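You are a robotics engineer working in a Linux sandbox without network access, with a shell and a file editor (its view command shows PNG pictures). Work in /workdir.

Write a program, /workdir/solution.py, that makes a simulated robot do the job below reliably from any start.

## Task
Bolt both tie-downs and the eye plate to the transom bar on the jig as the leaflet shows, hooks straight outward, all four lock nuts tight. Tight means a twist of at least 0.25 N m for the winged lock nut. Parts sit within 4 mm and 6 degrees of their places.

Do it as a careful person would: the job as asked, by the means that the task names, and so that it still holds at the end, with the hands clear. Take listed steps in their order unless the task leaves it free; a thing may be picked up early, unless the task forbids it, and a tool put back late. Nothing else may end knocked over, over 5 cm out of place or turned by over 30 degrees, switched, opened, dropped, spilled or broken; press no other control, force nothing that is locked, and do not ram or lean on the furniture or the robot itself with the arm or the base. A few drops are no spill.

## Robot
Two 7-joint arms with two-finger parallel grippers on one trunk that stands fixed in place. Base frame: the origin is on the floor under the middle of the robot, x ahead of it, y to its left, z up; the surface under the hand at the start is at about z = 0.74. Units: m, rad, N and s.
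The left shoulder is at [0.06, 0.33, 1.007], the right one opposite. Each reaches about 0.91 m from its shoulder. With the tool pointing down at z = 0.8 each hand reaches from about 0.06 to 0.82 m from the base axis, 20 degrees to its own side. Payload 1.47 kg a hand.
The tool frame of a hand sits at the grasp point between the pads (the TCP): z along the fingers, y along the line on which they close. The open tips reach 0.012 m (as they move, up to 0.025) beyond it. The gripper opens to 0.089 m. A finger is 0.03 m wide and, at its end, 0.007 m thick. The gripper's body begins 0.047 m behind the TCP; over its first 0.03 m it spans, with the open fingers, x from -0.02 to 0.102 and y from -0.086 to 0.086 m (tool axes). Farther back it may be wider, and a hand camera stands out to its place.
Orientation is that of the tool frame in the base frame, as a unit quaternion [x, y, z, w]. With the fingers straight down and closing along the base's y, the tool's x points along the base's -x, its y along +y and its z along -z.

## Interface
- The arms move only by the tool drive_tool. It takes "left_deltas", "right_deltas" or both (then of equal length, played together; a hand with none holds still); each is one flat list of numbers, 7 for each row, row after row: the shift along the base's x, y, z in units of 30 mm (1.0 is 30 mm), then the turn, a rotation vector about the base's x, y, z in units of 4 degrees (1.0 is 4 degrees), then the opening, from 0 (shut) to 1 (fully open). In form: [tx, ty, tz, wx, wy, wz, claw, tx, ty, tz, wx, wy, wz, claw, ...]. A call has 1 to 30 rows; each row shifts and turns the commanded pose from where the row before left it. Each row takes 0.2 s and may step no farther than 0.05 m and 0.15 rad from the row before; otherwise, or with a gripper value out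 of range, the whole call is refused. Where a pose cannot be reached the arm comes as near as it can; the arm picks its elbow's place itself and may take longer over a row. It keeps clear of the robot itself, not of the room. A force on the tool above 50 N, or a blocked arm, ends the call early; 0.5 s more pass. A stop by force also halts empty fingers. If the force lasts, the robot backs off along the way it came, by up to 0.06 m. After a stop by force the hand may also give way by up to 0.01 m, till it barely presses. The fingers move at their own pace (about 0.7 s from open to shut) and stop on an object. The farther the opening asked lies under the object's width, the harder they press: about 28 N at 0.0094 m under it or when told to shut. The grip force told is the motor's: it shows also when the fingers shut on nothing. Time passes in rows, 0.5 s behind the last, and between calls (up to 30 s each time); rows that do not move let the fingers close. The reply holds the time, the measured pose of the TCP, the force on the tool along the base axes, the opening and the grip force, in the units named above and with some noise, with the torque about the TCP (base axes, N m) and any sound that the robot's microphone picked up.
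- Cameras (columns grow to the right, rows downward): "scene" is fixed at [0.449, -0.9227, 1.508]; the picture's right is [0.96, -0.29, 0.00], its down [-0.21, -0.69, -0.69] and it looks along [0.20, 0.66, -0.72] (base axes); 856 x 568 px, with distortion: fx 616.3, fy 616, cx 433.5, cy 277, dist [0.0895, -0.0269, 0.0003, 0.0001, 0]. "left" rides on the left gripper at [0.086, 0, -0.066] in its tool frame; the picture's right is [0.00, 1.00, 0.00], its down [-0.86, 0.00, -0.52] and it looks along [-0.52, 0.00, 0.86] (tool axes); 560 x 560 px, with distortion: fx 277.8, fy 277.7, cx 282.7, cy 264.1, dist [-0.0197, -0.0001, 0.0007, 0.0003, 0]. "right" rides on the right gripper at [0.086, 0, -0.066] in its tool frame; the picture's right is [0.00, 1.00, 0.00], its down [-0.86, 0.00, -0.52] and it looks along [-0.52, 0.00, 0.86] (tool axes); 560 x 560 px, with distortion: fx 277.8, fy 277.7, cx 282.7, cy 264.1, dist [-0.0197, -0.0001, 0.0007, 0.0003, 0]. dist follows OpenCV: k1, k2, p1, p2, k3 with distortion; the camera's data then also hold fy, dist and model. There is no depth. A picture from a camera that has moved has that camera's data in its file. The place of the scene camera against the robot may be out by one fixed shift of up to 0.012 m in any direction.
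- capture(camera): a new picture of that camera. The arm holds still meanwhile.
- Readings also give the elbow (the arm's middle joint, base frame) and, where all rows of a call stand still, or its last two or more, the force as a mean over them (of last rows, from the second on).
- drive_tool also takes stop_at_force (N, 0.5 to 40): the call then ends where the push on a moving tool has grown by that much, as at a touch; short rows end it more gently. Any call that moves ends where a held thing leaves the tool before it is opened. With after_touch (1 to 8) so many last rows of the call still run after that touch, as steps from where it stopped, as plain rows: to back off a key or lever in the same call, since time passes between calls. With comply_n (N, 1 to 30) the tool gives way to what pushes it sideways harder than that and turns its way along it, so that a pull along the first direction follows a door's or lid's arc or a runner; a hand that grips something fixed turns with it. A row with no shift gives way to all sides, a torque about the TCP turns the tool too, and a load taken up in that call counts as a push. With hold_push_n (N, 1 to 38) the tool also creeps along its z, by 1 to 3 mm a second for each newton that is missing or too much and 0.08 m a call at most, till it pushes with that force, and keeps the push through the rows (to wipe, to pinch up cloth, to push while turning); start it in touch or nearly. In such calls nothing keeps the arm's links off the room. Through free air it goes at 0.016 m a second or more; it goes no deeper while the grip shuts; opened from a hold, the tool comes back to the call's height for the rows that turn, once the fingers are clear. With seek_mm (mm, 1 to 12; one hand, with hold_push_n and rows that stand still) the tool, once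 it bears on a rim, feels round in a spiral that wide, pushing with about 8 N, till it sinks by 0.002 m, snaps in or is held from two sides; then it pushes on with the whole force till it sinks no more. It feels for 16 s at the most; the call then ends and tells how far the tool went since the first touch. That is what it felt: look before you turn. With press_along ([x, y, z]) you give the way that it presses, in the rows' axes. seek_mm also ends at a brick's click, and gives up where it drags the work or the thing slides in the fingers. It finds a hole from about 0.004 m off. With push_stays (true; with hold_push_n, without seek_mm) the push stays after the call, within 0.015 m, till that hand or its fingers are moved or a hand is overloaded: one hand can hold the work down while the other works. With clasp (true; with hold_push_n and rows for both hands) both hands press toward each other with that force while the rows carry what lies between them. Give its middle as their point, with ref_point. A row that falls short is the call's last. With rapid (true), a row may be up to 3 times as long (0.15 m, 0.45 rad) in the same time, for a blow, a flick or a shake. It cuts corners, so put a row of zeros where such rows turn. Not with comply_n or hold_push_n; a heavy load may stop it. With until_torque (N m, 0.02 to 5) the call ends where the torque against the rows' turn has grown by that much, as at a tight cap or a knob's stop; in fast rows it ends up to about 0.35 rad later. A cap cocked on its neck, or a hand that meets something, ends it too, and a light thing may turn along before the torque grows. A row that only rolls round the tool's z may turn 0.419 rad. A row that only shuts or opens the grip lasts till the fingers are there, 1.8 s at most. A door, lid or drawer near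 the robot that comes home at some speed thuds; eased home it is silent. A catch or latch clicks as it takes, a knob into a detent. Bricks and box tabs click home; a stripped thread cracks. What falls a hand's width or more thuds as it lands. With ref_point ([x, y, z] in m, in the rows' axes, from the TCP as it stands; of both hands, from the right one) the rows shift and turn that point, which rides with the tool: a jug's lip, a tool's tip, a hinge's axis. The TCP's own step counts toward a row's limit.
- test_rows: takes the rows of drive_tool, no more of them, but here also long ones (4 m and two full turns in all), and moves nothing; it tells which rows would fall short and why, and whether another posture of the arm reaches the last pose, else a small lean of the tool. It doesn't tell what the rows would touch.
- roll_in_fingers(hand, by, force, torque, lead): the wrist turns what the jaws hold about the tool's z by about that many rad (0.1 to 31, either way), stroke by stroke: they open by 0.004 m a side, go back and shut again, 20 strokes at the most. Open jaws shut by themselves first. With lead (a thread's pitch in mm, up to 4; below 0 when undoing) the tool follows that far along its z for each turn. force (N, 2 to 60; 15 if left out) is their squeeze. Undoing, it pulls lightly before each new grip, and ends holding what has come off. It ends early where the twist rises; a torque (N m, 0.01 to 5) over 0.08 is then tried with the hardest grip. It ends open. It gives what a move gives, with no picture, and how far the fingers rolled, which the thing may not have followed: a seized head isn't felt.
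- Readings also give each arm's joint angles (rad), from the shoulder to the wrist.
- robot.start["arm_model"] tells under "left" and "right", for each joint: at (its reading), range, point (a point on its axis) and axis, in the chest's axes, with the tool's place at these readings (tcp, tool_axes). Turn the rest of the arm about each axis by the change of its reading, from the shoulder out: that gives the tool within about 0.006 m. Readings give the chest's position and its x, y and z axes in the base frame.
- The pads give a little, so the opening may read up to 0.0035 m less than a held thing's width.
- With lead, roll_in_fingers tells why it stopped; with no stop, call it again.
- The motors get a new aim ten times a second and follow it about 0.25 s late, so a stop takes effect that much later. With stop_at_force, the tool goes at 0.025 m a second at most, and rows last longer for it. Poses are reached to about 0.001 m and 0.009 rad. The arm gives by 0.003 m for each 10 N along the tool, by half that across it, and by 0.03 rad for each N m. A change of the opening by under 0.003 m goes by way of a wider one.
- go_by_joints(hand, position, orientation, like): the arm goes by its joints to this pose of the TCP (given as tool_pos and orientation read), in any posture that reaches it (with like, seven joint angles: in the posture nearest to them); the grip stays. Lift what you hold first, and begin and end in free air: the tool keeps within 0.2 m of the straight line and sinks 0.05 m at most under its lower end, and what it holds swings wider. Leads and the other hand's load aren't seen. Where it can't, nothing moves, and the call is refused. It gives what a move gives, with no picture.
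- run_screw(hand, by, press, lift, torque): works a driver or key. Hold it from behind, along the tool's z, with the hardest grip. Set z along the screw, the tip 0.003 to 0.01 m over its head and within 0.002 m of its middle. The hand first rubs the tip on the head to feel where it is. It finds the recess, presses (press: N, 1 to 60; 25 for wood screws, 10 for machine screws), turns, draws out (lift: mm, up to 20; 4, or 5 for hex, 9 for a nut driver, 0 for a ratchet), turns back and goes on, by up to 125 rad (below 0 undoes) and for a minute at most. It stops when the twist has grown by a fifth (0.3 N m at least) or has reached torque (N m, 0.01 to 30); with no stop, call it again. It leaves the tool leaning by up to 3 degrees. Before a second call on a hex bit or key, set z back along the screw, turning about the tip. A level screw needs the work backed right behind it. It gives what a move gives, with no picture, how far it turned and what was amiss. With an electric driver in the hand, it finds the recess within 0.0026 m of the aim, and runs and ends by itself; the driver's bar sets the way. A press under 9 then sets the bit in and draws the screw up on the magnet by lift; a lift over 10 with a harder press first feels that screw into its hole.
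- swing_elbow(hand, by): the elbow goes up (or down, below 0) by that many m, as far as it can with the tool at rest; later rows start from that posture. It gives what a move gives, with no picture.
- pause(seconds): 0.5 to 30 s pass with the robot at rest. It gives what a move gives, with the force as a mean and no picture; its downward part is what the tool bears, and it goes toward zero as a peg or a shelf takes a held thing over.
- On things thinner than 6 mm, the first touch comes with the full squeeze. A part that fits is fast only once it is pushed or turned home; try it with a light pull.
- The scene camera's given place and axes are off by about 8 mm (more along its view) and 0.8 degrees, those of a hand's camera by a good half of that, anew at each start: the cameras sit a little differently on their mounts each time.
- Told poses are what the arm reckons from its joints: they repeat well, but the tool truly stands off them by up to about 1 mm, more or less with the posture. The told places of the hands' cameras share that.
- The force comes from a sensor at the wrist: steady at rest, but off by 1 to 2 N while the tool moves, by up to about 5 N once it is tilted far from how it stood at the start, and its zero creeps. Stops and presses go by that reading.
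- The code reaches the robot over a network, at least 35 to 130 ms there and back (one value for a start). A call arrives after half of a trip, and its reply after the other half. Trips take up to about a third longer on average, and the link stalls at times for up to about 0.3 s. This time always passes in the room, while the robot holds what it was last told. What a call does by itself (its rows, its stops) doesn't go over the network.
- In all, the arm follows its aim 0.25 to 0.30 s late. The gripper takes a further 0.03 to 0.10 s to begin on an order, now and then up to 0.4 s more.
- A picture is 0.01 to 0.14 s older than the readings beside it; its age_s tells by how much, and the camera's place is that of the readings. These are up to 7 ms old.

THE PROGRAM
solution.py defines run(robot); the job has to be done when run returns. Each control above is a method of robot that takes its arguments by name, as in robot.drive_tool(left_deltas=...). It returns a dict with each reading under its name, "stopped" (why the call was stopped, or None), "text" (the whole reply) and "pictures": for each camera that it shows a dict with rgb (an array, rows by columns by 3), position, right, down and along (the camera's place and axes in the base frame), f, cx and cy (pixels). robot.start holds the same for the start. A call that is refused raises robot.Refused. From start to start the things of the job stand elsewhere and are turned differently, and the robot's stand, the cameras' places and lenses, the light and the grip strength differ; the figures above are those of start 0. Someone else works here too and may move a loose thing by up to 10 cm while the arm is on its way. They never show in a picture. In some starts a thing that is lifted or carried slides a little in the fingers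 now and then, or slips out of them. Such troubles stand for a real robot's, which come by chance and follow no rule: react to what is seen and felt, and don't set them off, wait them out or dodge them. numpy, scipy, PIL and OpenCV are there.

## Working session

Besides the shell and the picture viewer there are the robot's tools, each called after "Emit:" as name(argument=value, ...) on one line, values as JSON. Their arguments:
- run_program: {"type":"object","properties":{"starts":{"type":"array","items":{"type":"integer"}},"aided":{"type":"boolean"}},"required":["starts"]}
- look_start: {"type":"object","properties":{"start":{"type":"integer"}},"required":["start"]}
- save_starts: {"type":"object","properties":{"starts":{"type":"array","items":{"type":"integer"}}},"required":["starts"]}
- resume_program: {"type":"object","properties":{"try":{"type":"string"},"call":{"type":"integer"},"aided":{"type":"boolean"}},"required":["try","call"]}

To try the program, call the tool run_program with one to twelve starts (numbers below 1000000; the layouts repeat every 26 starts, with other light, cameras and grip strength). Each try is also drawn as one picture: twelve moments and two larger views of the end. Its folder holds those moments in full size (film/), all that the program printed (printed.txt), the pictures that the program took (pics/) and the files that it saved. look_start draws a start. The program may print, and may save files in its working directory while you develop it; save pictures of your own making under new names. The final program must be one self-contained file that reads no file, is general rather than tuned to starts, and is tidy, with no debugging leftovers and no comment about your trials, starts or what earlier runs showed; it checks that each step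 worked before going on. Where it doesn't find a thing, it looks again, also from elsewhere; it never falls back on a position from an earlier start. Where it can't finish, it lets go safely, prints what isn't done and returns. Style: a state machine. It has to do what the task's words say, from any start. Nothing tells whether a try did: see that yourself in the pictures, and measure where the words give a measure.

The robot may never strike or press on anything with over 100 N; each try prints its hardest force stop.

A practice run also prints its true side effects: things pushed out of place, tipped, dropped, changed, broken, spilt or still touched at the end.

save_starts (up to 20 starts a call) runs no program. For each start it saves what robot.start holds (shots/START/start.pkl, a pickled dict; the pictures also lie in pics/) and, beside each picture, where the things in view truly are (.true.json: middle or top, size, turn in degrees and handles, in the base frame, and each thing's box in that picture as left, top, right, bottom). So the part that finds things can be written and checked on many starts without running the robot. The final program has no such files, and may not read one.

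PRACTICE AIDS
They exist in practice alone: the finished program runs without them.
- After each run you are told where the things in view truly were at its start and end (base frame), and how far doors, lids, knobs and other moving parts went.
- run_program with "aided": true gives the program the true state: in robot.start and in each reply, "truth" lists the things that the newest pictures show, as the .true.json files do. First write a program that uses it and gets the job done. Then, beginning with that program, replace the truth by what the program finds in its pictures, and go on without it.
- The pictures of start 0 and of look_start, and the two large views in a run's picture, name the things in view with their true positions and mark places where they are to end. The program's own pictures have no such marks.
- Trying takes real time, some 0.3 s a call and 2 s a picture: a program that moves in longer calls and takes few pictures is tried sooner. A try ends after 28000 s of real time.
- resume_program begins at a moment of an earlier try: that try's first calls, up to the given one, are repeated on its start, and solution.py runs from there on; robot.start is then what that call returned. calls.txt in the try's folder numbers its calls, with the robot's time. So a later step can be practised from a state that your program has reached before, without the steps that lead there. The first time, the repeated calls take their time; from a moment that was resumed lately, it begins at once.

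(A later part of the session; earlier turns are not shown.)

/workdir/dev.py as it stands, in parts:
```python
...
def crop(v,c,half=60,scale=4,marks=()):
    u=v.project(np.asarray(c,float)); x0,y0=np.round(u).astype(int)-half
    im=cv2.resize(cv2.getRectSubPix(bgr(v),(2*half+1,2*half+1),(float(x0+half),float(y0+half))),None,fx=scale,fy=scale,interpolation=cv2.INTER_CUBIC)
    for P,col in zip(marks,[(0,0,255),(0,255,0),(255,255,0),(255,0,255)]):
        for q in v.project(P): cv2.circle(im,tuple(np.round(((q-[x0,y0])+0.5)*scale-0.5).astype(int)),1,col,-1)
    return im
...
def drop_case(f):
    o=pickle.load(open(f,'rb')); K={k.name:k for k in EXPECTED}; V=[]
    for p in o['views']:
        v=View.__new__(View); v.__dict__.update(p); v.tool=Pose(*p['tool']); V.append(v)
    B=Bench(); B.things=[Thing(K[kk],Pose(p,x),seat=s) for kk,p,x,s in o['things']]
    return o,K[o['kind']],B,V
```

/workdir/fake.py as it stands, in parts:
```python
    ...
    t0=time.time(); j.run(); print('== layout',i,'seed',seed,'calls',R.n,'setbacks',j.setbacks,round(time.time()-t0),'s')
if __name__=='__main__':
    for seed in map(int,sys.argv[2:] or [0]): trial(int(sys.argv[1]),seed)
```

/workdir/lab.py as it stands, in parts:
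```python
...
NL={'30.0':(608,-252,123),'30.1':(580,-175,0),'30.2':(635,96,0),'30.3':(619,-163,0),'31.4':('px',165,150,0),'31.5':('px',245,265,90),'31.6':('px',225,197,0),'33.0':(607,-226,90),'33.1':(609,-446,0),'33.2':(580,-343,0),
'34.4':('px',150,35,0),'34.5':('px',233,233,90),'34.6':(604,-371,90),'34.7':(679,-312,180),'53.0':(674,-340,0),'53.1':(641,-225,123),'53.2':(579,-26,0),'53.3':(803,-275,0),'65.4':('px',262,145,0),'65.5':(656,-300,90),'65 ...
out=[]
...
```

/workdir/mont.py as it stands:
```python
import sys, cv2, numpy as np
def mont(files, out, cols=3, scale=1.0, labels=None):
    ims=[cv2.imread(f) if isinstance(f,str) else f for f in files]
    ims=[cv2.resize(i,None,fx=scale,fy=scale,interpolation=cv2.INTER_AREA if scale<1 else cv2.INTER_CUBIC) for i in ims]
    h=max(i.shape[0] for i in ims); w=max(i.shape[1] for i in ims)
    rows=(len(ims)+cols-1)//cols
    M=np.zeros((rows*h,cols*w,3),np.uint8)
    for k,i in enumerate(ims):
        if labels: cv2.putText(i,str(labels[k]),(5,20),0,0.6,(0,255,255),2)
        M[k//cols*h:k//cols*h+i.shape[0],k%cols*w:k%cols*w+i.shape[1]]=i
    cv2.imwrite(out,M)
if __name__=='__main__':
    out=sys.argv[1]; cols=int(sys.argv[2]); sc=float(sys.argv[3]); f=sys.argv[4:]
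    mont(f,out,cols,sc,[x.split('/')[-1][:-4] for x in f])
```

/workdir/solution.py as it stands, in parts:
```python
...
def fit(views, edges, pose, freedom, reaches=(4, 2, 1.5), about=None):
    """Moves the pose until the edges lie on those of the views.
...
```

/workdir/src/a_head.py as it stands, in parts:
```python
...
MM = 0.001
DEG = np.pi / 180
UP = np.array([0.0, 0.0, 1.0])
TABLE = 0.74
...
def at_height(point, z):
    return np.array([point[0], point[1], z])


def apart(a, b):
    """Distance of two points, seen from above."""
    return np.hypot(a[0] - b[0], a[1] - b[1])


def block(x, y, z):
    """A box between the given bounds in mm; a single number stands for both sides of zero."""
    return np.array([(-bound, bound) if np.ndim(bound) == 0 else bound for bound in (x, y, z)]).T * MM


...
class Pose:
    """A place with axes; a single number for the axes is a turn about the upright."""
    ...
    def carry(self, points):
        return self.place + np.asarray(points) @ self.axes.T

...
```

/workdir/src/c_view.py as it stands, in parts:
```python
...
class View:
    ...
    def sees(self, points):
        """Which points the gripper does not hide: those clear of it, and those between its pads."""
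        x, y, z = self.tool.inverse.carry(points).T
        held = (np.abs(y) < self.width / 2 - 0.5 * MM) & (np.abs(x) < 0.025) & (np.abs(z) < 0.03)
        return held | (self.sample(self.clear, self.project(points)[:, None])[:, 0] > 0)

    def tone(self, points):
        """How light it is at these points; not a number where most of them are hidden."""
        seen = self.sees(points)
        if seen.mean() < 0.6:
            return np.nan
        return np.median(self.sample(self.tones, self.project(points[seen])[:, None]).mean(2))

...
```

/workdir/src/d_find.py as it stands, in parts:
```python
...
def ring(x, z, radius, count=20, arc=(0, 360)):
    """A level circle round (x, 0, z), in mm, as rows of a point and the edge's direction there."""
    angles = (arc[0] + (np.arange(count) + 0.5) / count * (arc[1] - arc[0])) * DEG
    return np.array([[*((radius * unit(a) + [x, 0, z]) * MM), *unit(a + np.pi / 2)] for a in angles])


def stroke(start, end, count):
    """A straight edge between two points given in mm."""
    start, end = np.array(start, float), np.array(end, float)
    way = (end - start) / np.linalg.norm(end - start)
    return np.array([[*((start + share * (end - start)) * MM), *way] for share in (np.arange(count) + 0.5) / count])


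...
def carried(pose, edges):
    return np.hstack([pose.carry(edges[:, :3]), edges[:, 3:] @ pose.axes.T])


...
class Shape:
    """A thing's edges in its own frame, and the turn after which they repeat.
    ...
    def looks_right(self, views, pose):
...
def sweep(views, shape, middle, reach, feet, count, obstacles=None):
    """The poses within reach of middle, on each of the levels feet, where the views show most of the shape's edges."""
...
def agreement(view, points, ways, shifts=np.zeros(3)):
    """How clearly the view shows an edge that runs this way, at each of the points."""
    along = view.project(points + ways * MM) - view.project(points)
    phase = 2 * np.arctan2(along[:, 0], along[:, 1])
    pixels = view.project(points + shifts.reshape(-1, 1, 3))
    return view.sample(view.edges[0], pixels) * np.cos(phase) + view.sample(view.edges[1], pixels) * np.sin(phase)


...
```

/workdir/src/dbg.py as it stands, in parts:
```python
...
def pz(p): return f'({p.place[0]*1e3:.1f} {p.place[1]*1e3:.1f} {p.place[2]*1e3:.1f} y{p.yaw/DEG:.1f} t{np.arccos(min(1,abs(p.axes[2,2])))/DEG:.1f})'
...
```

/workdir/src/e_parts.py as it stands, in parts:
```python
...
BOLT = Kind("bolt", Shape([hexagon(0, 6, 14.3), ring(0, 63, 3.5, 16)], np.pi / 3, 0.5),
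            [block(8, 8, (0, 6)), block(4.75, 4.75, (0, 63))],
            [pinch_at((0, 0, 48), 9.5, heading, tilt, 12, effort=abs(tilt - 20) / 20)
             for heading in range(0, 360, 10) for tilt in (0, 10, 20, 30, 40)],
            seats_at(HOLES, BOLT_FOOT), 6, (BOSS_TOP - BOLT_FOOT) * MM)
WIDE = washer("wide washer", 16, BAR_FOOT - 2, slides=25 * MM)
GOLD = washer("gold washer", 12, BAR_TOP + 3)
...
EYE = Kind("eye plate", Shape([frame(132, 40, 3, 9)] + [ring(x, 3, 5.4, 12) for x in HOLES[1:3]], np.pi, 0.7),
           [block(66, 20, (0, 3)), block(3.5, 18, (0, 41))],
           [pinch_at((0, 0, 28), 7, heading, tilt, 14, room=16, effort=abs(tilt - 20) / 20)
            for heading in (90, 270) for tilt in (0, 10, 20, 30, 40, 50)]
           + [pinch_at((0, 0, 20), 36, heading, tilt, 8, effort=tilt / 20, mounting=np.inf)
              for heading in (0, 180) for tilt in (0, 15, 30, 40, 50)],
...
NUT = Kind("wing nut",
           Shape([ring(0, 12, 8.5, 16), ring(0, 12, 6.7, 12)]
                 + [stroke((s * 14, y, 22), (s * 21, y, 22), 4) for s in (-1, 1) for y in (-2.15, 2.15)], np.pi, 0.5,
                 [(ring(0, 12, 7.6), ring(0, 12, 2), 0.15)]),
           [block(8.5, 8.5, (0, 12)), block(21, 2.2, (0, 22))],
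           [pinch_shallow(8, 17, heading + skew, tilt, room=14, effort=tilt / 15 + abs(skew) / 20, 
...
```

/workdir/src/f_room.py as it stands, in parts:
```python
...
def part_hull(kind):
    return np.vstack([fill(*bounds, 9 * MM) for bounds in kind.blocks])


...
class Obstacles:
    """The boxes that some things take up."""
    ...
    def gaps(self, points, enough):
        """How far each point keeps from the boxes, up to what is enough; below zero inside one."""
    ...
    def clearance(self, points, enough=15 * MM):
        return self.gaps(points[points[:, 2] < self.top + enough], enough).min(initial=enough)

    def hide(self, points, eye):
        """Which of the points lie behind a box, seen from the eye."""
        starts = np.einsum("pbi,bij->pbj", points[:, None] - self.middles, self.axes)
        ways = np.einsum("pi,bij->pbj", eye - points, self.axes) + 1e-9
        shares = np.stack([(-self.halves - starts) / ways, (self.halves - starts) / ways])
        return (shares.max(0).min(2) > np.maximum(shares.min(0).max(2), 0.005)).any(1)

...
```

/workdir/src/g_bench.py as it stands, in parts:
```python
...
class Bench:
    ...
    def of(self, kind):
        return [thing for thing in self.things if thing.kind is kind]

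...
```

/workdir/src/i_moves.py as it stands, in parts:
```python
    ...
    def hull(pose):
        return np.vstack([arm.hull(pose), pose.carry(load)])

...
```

View /workdir/view/a.png

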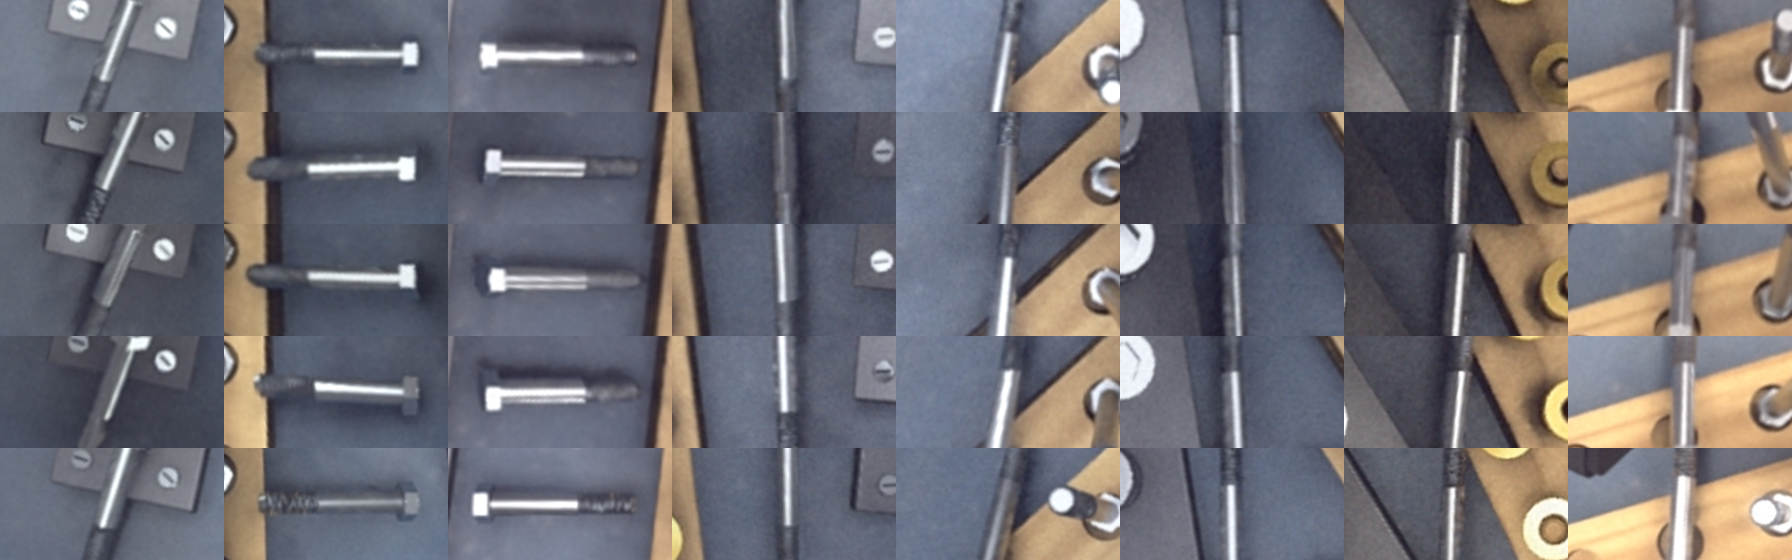

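```bash
cd /workdir; export OMP_NUM_THREADS=1; cat > t5.py <<'EOF'
from dev import *
import multiprocessing as mp
def outline(corners,spacing=3):
    return np.vstack([stroke(a,b,round(np.linalg.norm(np.subtract(a,b))/spacing)) for a,b in zip(corners,corners[1:])])
WING=((9,2),(19.7,6.7),(23.5,13.5),(21.5,21.6),(15.5,21.6),(9,11))
NUT_SIDE=[outline([(s*x,2.15,z) for x,z in WING]) for s in(-1,1)]+[ring(0,z,8.5,6,(30,150)) for z in (0,12)]
NUT_FOOT=[ring(0,0,8.5,16),ring(0,0,4.7,10)]
NUT_BACK=[stroke((s*11,y,3),(s*20,y,7),4) for s in(-1,1) for y in(-2.15,2.15)]
BOLT_SIDE=[stroke((-2,s*r,a),(-2,s*r,b),n) for s in(-1,1) for r,a,b,n in((3.3,9,40,9),(4.4,44,58,3))]+[ring(0,z,r,n,(135,225)) for z,r,n in((0,7.5,6),(6,7.5,4),(41.5,4.75,4))]
SHANK=np.vstack([stroke((-3,y,9),(-3,y,39),8) for y in(-1.2,0,1.2)])
BC=[(SHANK,stroke((0,y,12),(0,y,39),8),0.1) for y in(-8,8)]+[(SHANK,stroke((-3,0,45),(-3,0,59),8),0.2),(stroke((-7,-3,3),(-7,3,3),5),stroke((0,-4,-8),(0,4,-8),5),0.0)]
NUT.blocks=[block(8.5,8.5,(0,12)),block(23,2.2,(7,22))]
def R(*a): return Rotation.from_euler('zxy',a,degrees=True).as_matrix()
POST={BOLT:[(BOLT_SIDE,R(0,0,p),BC) for p in(82,93,104)],
 NUT:[(NUT_SIDE,R(r,90,0),[]) for r in(-16,16)]+[(NUT_SIDE[:2]+NUT_FOOT,R(0,123,0),[]),(NUT_FOOT+NUT_BACK,R(0,180,0),[])],
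 WIDE:[([WIDE.shape.edges],R(0,0,p),[]) for p in(20,40,60,75)],GOLD:[([GOLD.shape.edges],R(0,0,p),[]) for p in(20,40,60,75)],
 EYE:[([EYE.shape.edges],R(0,*p),[]) for p in((0,10),(0,-10),(0,24),(0,-24),(20,0))]}
def search(B,kind,views,middle,reach,prev):
    O=Obstacles(B.things); hull=part_hull(kind); mid=hull.mean(0)
    near=np.hypot(*(O.middles-middle).T[:2])<reach+O.extents[:,:2].max(1)
    broad=O.halves[:,:2].min(1)>0.012
    feet=sorted({TABLE,*(TABLE+np.round(((O.middles+O.extents)[near&broad,2]-TABLE)/(3*MM))*3*MM)}); feet=[f for f in feet if f<TABLE+.066]
    C=[]
    def plausible(pose,edges):
        g=O.gaps(pose.carry(edges[:,:3]),.01); h=pose.carry(hull); c=pose.carry(mid)
        twins=[t.pose.carry(mid) for t in B.of(kind)]+prev
        return g.min()>-3*MM and np.median(g)>0 and min(O.clearance(h),h[:,2].min()-TABLE)<3*MM and all(apart(c,p)>.012 for p in twins)
    for n,(edges,axes,con) in enumerate([([kind.shape.edges],np.eye(3),kind.shape.contrasts)]+POST[kind]):
        edges=np.vstack(edges); laid=hull@axes.T; posture=Pose(-at_height(laid.mean(0),laid[:,2].min()),axes)
        flat=carried(posture,edges); flat[:,2]=np.round(flat[:,2]/(3*MM))*3*MM
        for pose,score in sweep(views,Shape([flat],2*np.pi if n else kind.shape.period,0),middle,reach,feet,100,O):
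            pose=pose@posture
            if plausible(pose,edges) and Shape([edges],0,0,con).looks_right(views,pose): C.append((score,n,pose,edges,con))
    C=sorted(C,key=lambda c:-c[0])[:12]; out=[]
    for score,n,pose,edges,con in C:
        free=[3*MM]*3+[8*DEG,8*DEG,0 if kind in(BOLT,WIDE,GOLD) else 8*DEG]
        p,sup=fit(views,edges,pose,free,about=Pose(pose.carry(mid),pose.axes),reaches=(2.5,1.5))
        pts,ways=np.hsplit(carried(p,edges),2)
        A=np.concatenate([agreement(v,pts,ways)[0][v.sees(pts)&~O.hide(pts+2*MM*UP,v.place)] for v in views])
        cs=[np.nanmedian([v.tone(p.carry(a[:,:3]))-v.tone(p.carry(b[:,:3])) for v in views]) for a,b,_ in con]
        if plausible(p,edges): out.append((A.sum()/max(len(A),1.5*len(edges)),score,sup,n,p,edges,np.round(cs,2)))
    return sorted(out,key=lambda c:-c[0])
def one(f):
    o,kind,B,V=drop_case(f); views=[V[i] for i in(0,1,3,4)]; t0=time.time()
    out=search(B,kind,views,o['at'],0.13,[p for k,p in o['prev'] if k==o['kind']])
    s=f'{o["name"]} t{o["tilt"]}'; I=[]; cen=lambda p:p.carry([0,0,kind.blocks[-1][1,2]/2])
    good=[r for r in out if apart(cen(r[4]),o['centre'])<.009]; bad=[r for r in out if r not in good] if not good else [r for r in out if all(r is not g for g in good)]
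    alt=[r for r in good[1:] if r[4].axes[:,2]@good[0][4].axes[:,2]<.9]
    for tag,r in zip(('OK','alt','false'),(good,alt,bad)):
        for a,sc,sup,n2,p,e,cs in r[:1]:
            c=cen(p); tilt=np.arccos(p.axes[2,2])/DEG
            s+=f' | {tag} {a:.2f} sw{sc:.2f} t{tilt:.0f} {cs if len(cs)>1 else ""}'+(f' {np.round((o["centre"]-c)*1e3).astype(int)}' if tag=='OK' else '')
    for a,sc,sup,n2,p,e,cs in out[:1]:
        im=crop(V[2],cen(p),40,2.5,[p.carry(e[:,:3])])[:200,:200].copy(); cv2.putText(im,f'{o["name"]} {a:.2f}',(2,14),0,.5,(0,255,255),1); I.append(im)
    return s,I
if __name__=='__main__':
    with mp.Pool(2) as P: Rr=P.map(one,[f for f in sorted(glob.glob('drops/*')) if any(k in f for k in sys.argv[1:])],1)
    for s,_ in Rr: print(s.replace('[ ','[').replace('  ',' '))
    mont([i for _,I in Rr for i in I],'view/a.png',8)
EOF
time python3 t5.py bolt
```

```text
31.0 t99 | OK 0.61 sw0.57 t100 [0.39 0.45 0.5 0.32] [-1 1 3] | false 0.54 sw0.48 t88 [0.31 0.35 0.21 0.13]
31.1 t82 | OK 0.43 sw0.58 t85 [0.2 0.09 0.21 0.3 ] [-1 2 8] | false 0.50 sw0.40 t2 
31.2 t0 | OK 0.65 sw0.58 t0 [-1 1 -1] | false 0.48 sw0.49 t93 [0.28 0.4 0.25 0.24]
31.3 t93 | OK 0.52 sw0.68 t92 [0.45 0.6 0.54 0.7 ] [1 0 9] | false 0.43 sw0.38 t21 
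34.0 t93 | OK 0.53 sw0.63 t93 [0.28 0.42 0.37 0.58] [0 -1 8] | false 0.50 sw0.58 t2 
34.1 t0 | OK 0.61 sw0.57 t0 [-1 -1 0] | false 0.47 sw0.48 t93 [0.36 0.19 0.23 0.28]
34.2 t104 | OK 0.55 sw0.52 t100 [0.18 0.22 0.26 0.16] [0 0 0] | false 0.45 sw0.49 t106 [0.28 0.43 0.62 0.32]
34.3 t93 | OK 0.52 sw0.60 t93 [0.32 0.43 0.35 0.56] [0 -2 9] | false 0.31 sw0.30 t1 
65.0 t0 | OK 0.47 sw0.52 t0 [-2 -1 1] | false 0.54 sw0.40 t2 
65.1 t84 | OK 0.57 sw0.53 t90 [0.71 0.83 0.48 0.61] [-1 -3 -1] | false 0.37 sw0.40 t1 
65.2 t0 | false 0.51 sw0.53 t92 [0.24 0.41 0.23 0.28]
65.3 t94 | OK 0.56 sw0.59 t80 [0.21 0.42 0.41 0.41] [1 -2 1] | false 0.46 sw0.44 t16 
real	2m21.984s
user	3m27.347s
sys	0m13.811s
```

```bash
cd /workdir; export OMP_NUM_THREADS=1; time python3 t5.py wing
```

```text
30.0 t123 | OK 0.45 sw0.43 t96 [0 -1 0] | false 0.45 sw0.42 t84 
30.1 t0 | OK 0.84 sw0.83 t0 [-1 -3 -1] | alt 0.52 sw0.55 t173 | false 0.46 sw0.45 t83 
30.2 t0 | OK 0.78 sw0.77 t1 [0 2 -2] | alt 0.44 sw0.51 t171 | false 0.43 sw0.42 t83 
30.3 t0 | OK 0.83 sw0.78 t0 [0 0 -1] | alt 0.53 sw0.50 t166 | false 0.42 sw0.48 t84 
31.4 t0 | OK 0.81 sw0.74 t0 [0 -1 1] | alt 0.53 sw0.53 t169 | false 0.45 sw0.52 t5 
31.5 t90 | OK 0.67 sw0.58 t88 [-6 -6 -6] | false 0.53 sw0.54 t88 
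31.6 t0 | OK 0.81 sw0.80 t1 [1 0 1] | alt 0.39 sw0.46 t170 | false 0.65 sw0.40 t101 
33.0 t90 | OK 0.58 sw0.51 t91 [3 3 2] | alt 0.40 sw0.43 t89 | false 0.44 sw0.53 t8 
33.1 t0 | OK 0.76 sw0.70 t0 [-1 0 -2] | alt 0.43 sw0.49 t178 | false 0.45 sw0.45 t87 
33.2 t0 | OK 0.80 sw0.80 t0 [-1 0 -2] | alt 0.45 sw0.50 t163 | false 0.44 sw0.46 t87 
34.4 t0 | false 0.82 sw0.81 t1 
34.5 t90 | OK 0.80 sw0.47 t86 [2 0 2] | false 0.42 sw0.47 t6 
34.6 t90 | OK 0.61 sw0.76 t85 [1 2 7] | false 0.83 sw0.78 t1 
34.7 t180 | OK 0.40 sw0.49 t3 [-4 -2 1] | false 0.79 sw0.72 t1 
53.0 t0 | OK 0.83 sw0.80 t1 [-1 -1 0] | alt 0.43 sw0.54 t172 | false 0.41 sw0.46 t86 
53.1 t123 | false 0.49 sw0.46 t90 
53.2 t0 | OK 0.86 sw0.88 t1 [-1 -1 -1] | alt 0.48 sw0.53 t164 | false 0.42 sw0.45 t84 
53.3 t0 | OK 0.84 sw0.80 t0 [0 -1 0] | alt 0.51 sw0.58 t175 | false 0.36 sw0.31 t171 
65.4 t0 | OK 0.73 sw0.74 t1 [1 2 3] | alt 0.43 sw0.48 t164 | false 0.33 sw0.34 t93 
65.5 t90 | OK 0.77 sw0.68 t85 [1 0 2] | false 0.39 sw0.39 t83 
65.6 t90 | OK 0.80 sw0.73 t89 [0 3 0] | false 0.46 sw0.52 t6 
65.7 t123 | OK 0.55 sw0.47 t105 [-1 2 -1] | false 0.42 sw0.42 t88 
real	5m7.605s
user	7m11.502s
sys	0m31.251s
```

```bash
cd /workdir; export OMP_NUM_THREADS=1; python3 - <<'EOF'
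s=open('lab.py').read().replace("'34.4':('px',150,35,0)","'34.4':('px',195,160,0)"); open('lab.py','w').write(s)
s=open('t5.py').read()
s=s.replace("for a,sc,sup,n2,p,e,cs in out[:1]:","for a,sc,sup,n2,p,e,cs in (good+bad)[:1]+bad[:1]:").replace("f'{o[\"name\"]} {a:.2f}'","f'{o[\"name\"]} {a:.2f} p{n2}'").replace("crop(V[2],","crop(V[0],").replace(",40,2.5,",",33,3,")
open('t5.py','w').write(s)
EOF
python3 lab.py; time python3 t5.py 30.0 31.5 31.6 34.7 53.1 65.7 31.0 31.1_ 31.2 34.0 65.0 65.2 | cut -c1-120
```

```text
30.0 t123 | OK 0.45 sw0.43 t96 [0 -1 0] | false 0.45 sw0.42 t84 
31.0 t99 | OK 0.61 sw0.57 t100 [0.39 0.45 0.5 0.32] [-1 1 3] | false 0.54 sw0.48 t88 [0.31 0.35 0.21 0.13]
31.1 t82 | OK 0.43 sw0.58 t85 [0.2 0.09 0.21 0.3 ] [-1 2 8] | false 0.50 sw0.40 t2 
31.2 t0 | OK 0.65 sw0.58 t0 [-1 1 -1] | false 0.48 sw0.49 t93 [0.28 0.4 0.25 0.24]
31.5 t90 | OK 0.67 sw0.58 t88 [-6 -6 -6] | false 0.53 sw0.54 t88 
31.6 t0 | OK 0.81 sw0.80 t1 [1 0 1] | alt 0.39 sw0.46 t170 | false 0.65 sw0.40 t101 
34.0 t93 | OK 0.53 sw0.63 t93 [0.28 0.42 0.37 0.58] [0 -1 8] | false 0.50 sw0.58 t2 
34.7 t180 | OK 0.40 sw0.49 t3 [-4 -2 1] | false 0.42 sw0.46 t5 
53.1 t123 | false 0.49 sw0.46 t90 
65.0 t0 | OK 0.47 sw0.52 t0 [-2 -1 1] | false 0.54 sw0.40 t2 
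65.2 t0 | false 0.51 sw0.53 t92 [0.24 0.41 0.23 0.28]
65.7 t123 | OK 0.55 sw0.47 t105 [-1 2 -1] | false 0.42 sw0.42 t88 
real	2m37.993s
user	3m56.274s
sys	0m16.948s
```

View /workdir/view/a.png

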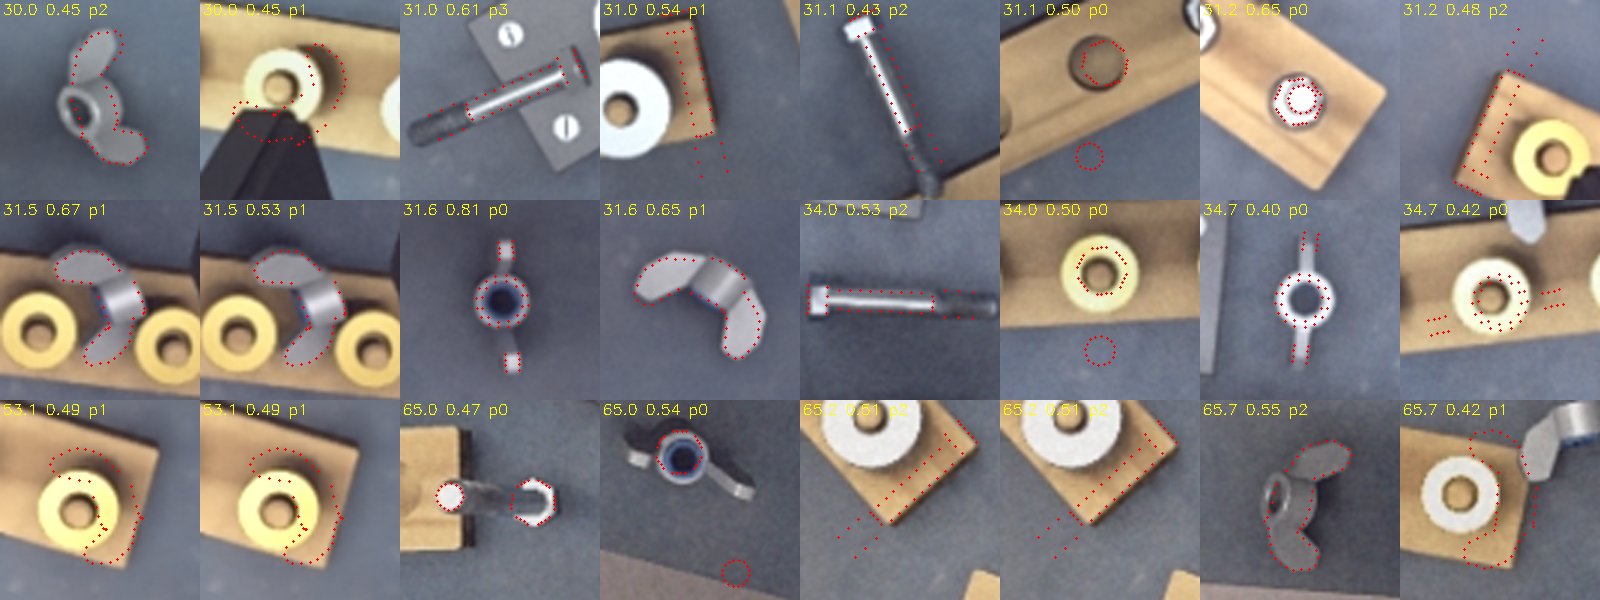

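```bash
cd /workdir; export OMP_NUM_THREADS=1; cat > t4.py <<'EOF'
from t5 import *
I=[]
for f,n in (('drops/34.7_wing.pkl',3),('drops/30.0_wing.pkl',2),('drops/65.7_wing.pkl',2)):
    o,kind,B,V=drop_case(f); views=[V[i] for i in(0,1,3,4)]; O=Obstacles(B.things); hull=part_hull(kind)
    edges,axes,_=POST[kind][n]; edges=np.vstack(edges); laid=hull@axes.T; posture=Pose(-at_height(laid.mean(0),laid[:,2].min()),axes)
    flat=carried(posture,edges); flat[:,2]=np.round(flat[:,2]/(3*MM))*3*MM
    S=sweep(views,Shape([flat],2*np.pi,0),o['centre'],.03,TABLE+np.arange(-6,13,3)*MM,4,None)
    print([(pz(p),round(s,2)) for p,s in S]); p=S[0][0]@posture
    p,sup=fit(views,edges,p,[3*MM]*3+[8*DEG]*3); print(pz(p),np.arccos(p.axes[2,2])/DEG,sup,(p.carry(hull)[:,2].min()-TABLE)/MM)
    I+=[crop(v,o['centre'],33,4,[p.carry(edges[:,:3])]) for v in V]
mont(I,'view/a.png',5)
EOF
python3 t4.py
```

```text
[('(681.5 -309.5 740.0 y0.0 t0.0)', np.float64(0.87)), ('(682.8 -309.5 737.0 y0.0 t0.0)', np.float64(0.79)), ('(682.8 -309.5 743.0 y0.0 t0.0)', np.float64(0.76)), ('(682.8 -309.5 734.0 y0.0 t0.0)', np.float64(0.66))]
(682.4 -308.7 765.3 y2.5 t0.7) 179.27529878056626 0.9107142857142857 3.115745418248217
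[('(608.0 -252.0 740.0 y29.2 t0.0)', np.float64(0.64)), ('(608.0 -252.0 743.0 y34.1 t0.0)', np.float64(0.58)), ('(608.0 -253.3 737.0 y34.1 t0.0)', np.float64(0.57)), ('(606.8 -252.0 734.0 y29.2 t0.0)', np.float64(0.44))]
(602.3 -246.2 746.9 y32.0 t58.8) 121.24558225338988 0.7370689655172413 -7.116763270182513
[('(564.3 -269.5 743.0 y-14.6 t0.0)', np.float64(0.54)), ('(563.0 -269.5 740.0 y-14.6 t0.0)', np.float64(0.49)), ('(564.3 -269.5 746.0 y-14.6 t0.0)', np.float64(0.44)), ('(564.3 -268.3 737.0 y-14.6 t0.0)', np.float64(0.39))]
(562.5 -260.1 748.3 y-13.5 t57.3) 122.68877302602844 0.7155172413793104 -6.012157424165943
```

View /workdir/view/a.png

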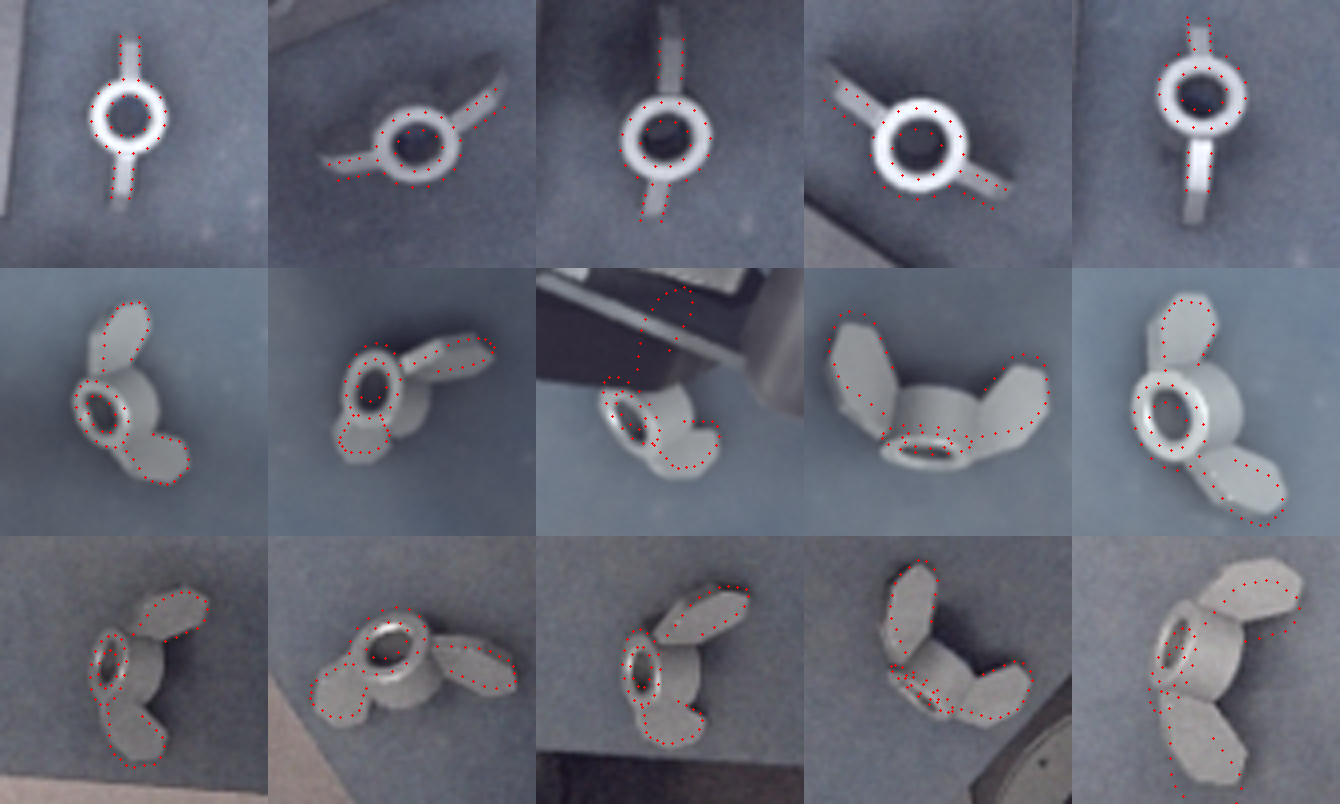

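```bash
cd /workdir; ls; wc -l src/*.py
```

```text
benches.pkl
build.py
cal0.pkl
cands.pkl
cands2.pkl
dev.py
drops
e1.py
ed.py
fake.py
geo.py
kin0.py
lab.py
lib0.py
mont.py
mounts.pkl
old
p.out
pics
runs
shots
solution.py
src
st.py
start0
t.py
t2.py
t3.py
t4.py
t5.py
view
x1.py
x10.py
x11.py
x12.py
x13.py
x14.py
x2.py
x3.py
x4.py
x5.py
x6.py
x7.py
x8.py
x9.py
   97 src/a_head.py
  181 src/b_arm.py
  169 src/c_view.py
  178 src/d_find.py
   65 src/dbg.py
  175 src/e_parts.py
  100 src/f_room.py
  150 src/g_bench.py
  147 src/h_plan.py
  138 src/i_moves.py
  496 src/j_job.py
 1896 total
```

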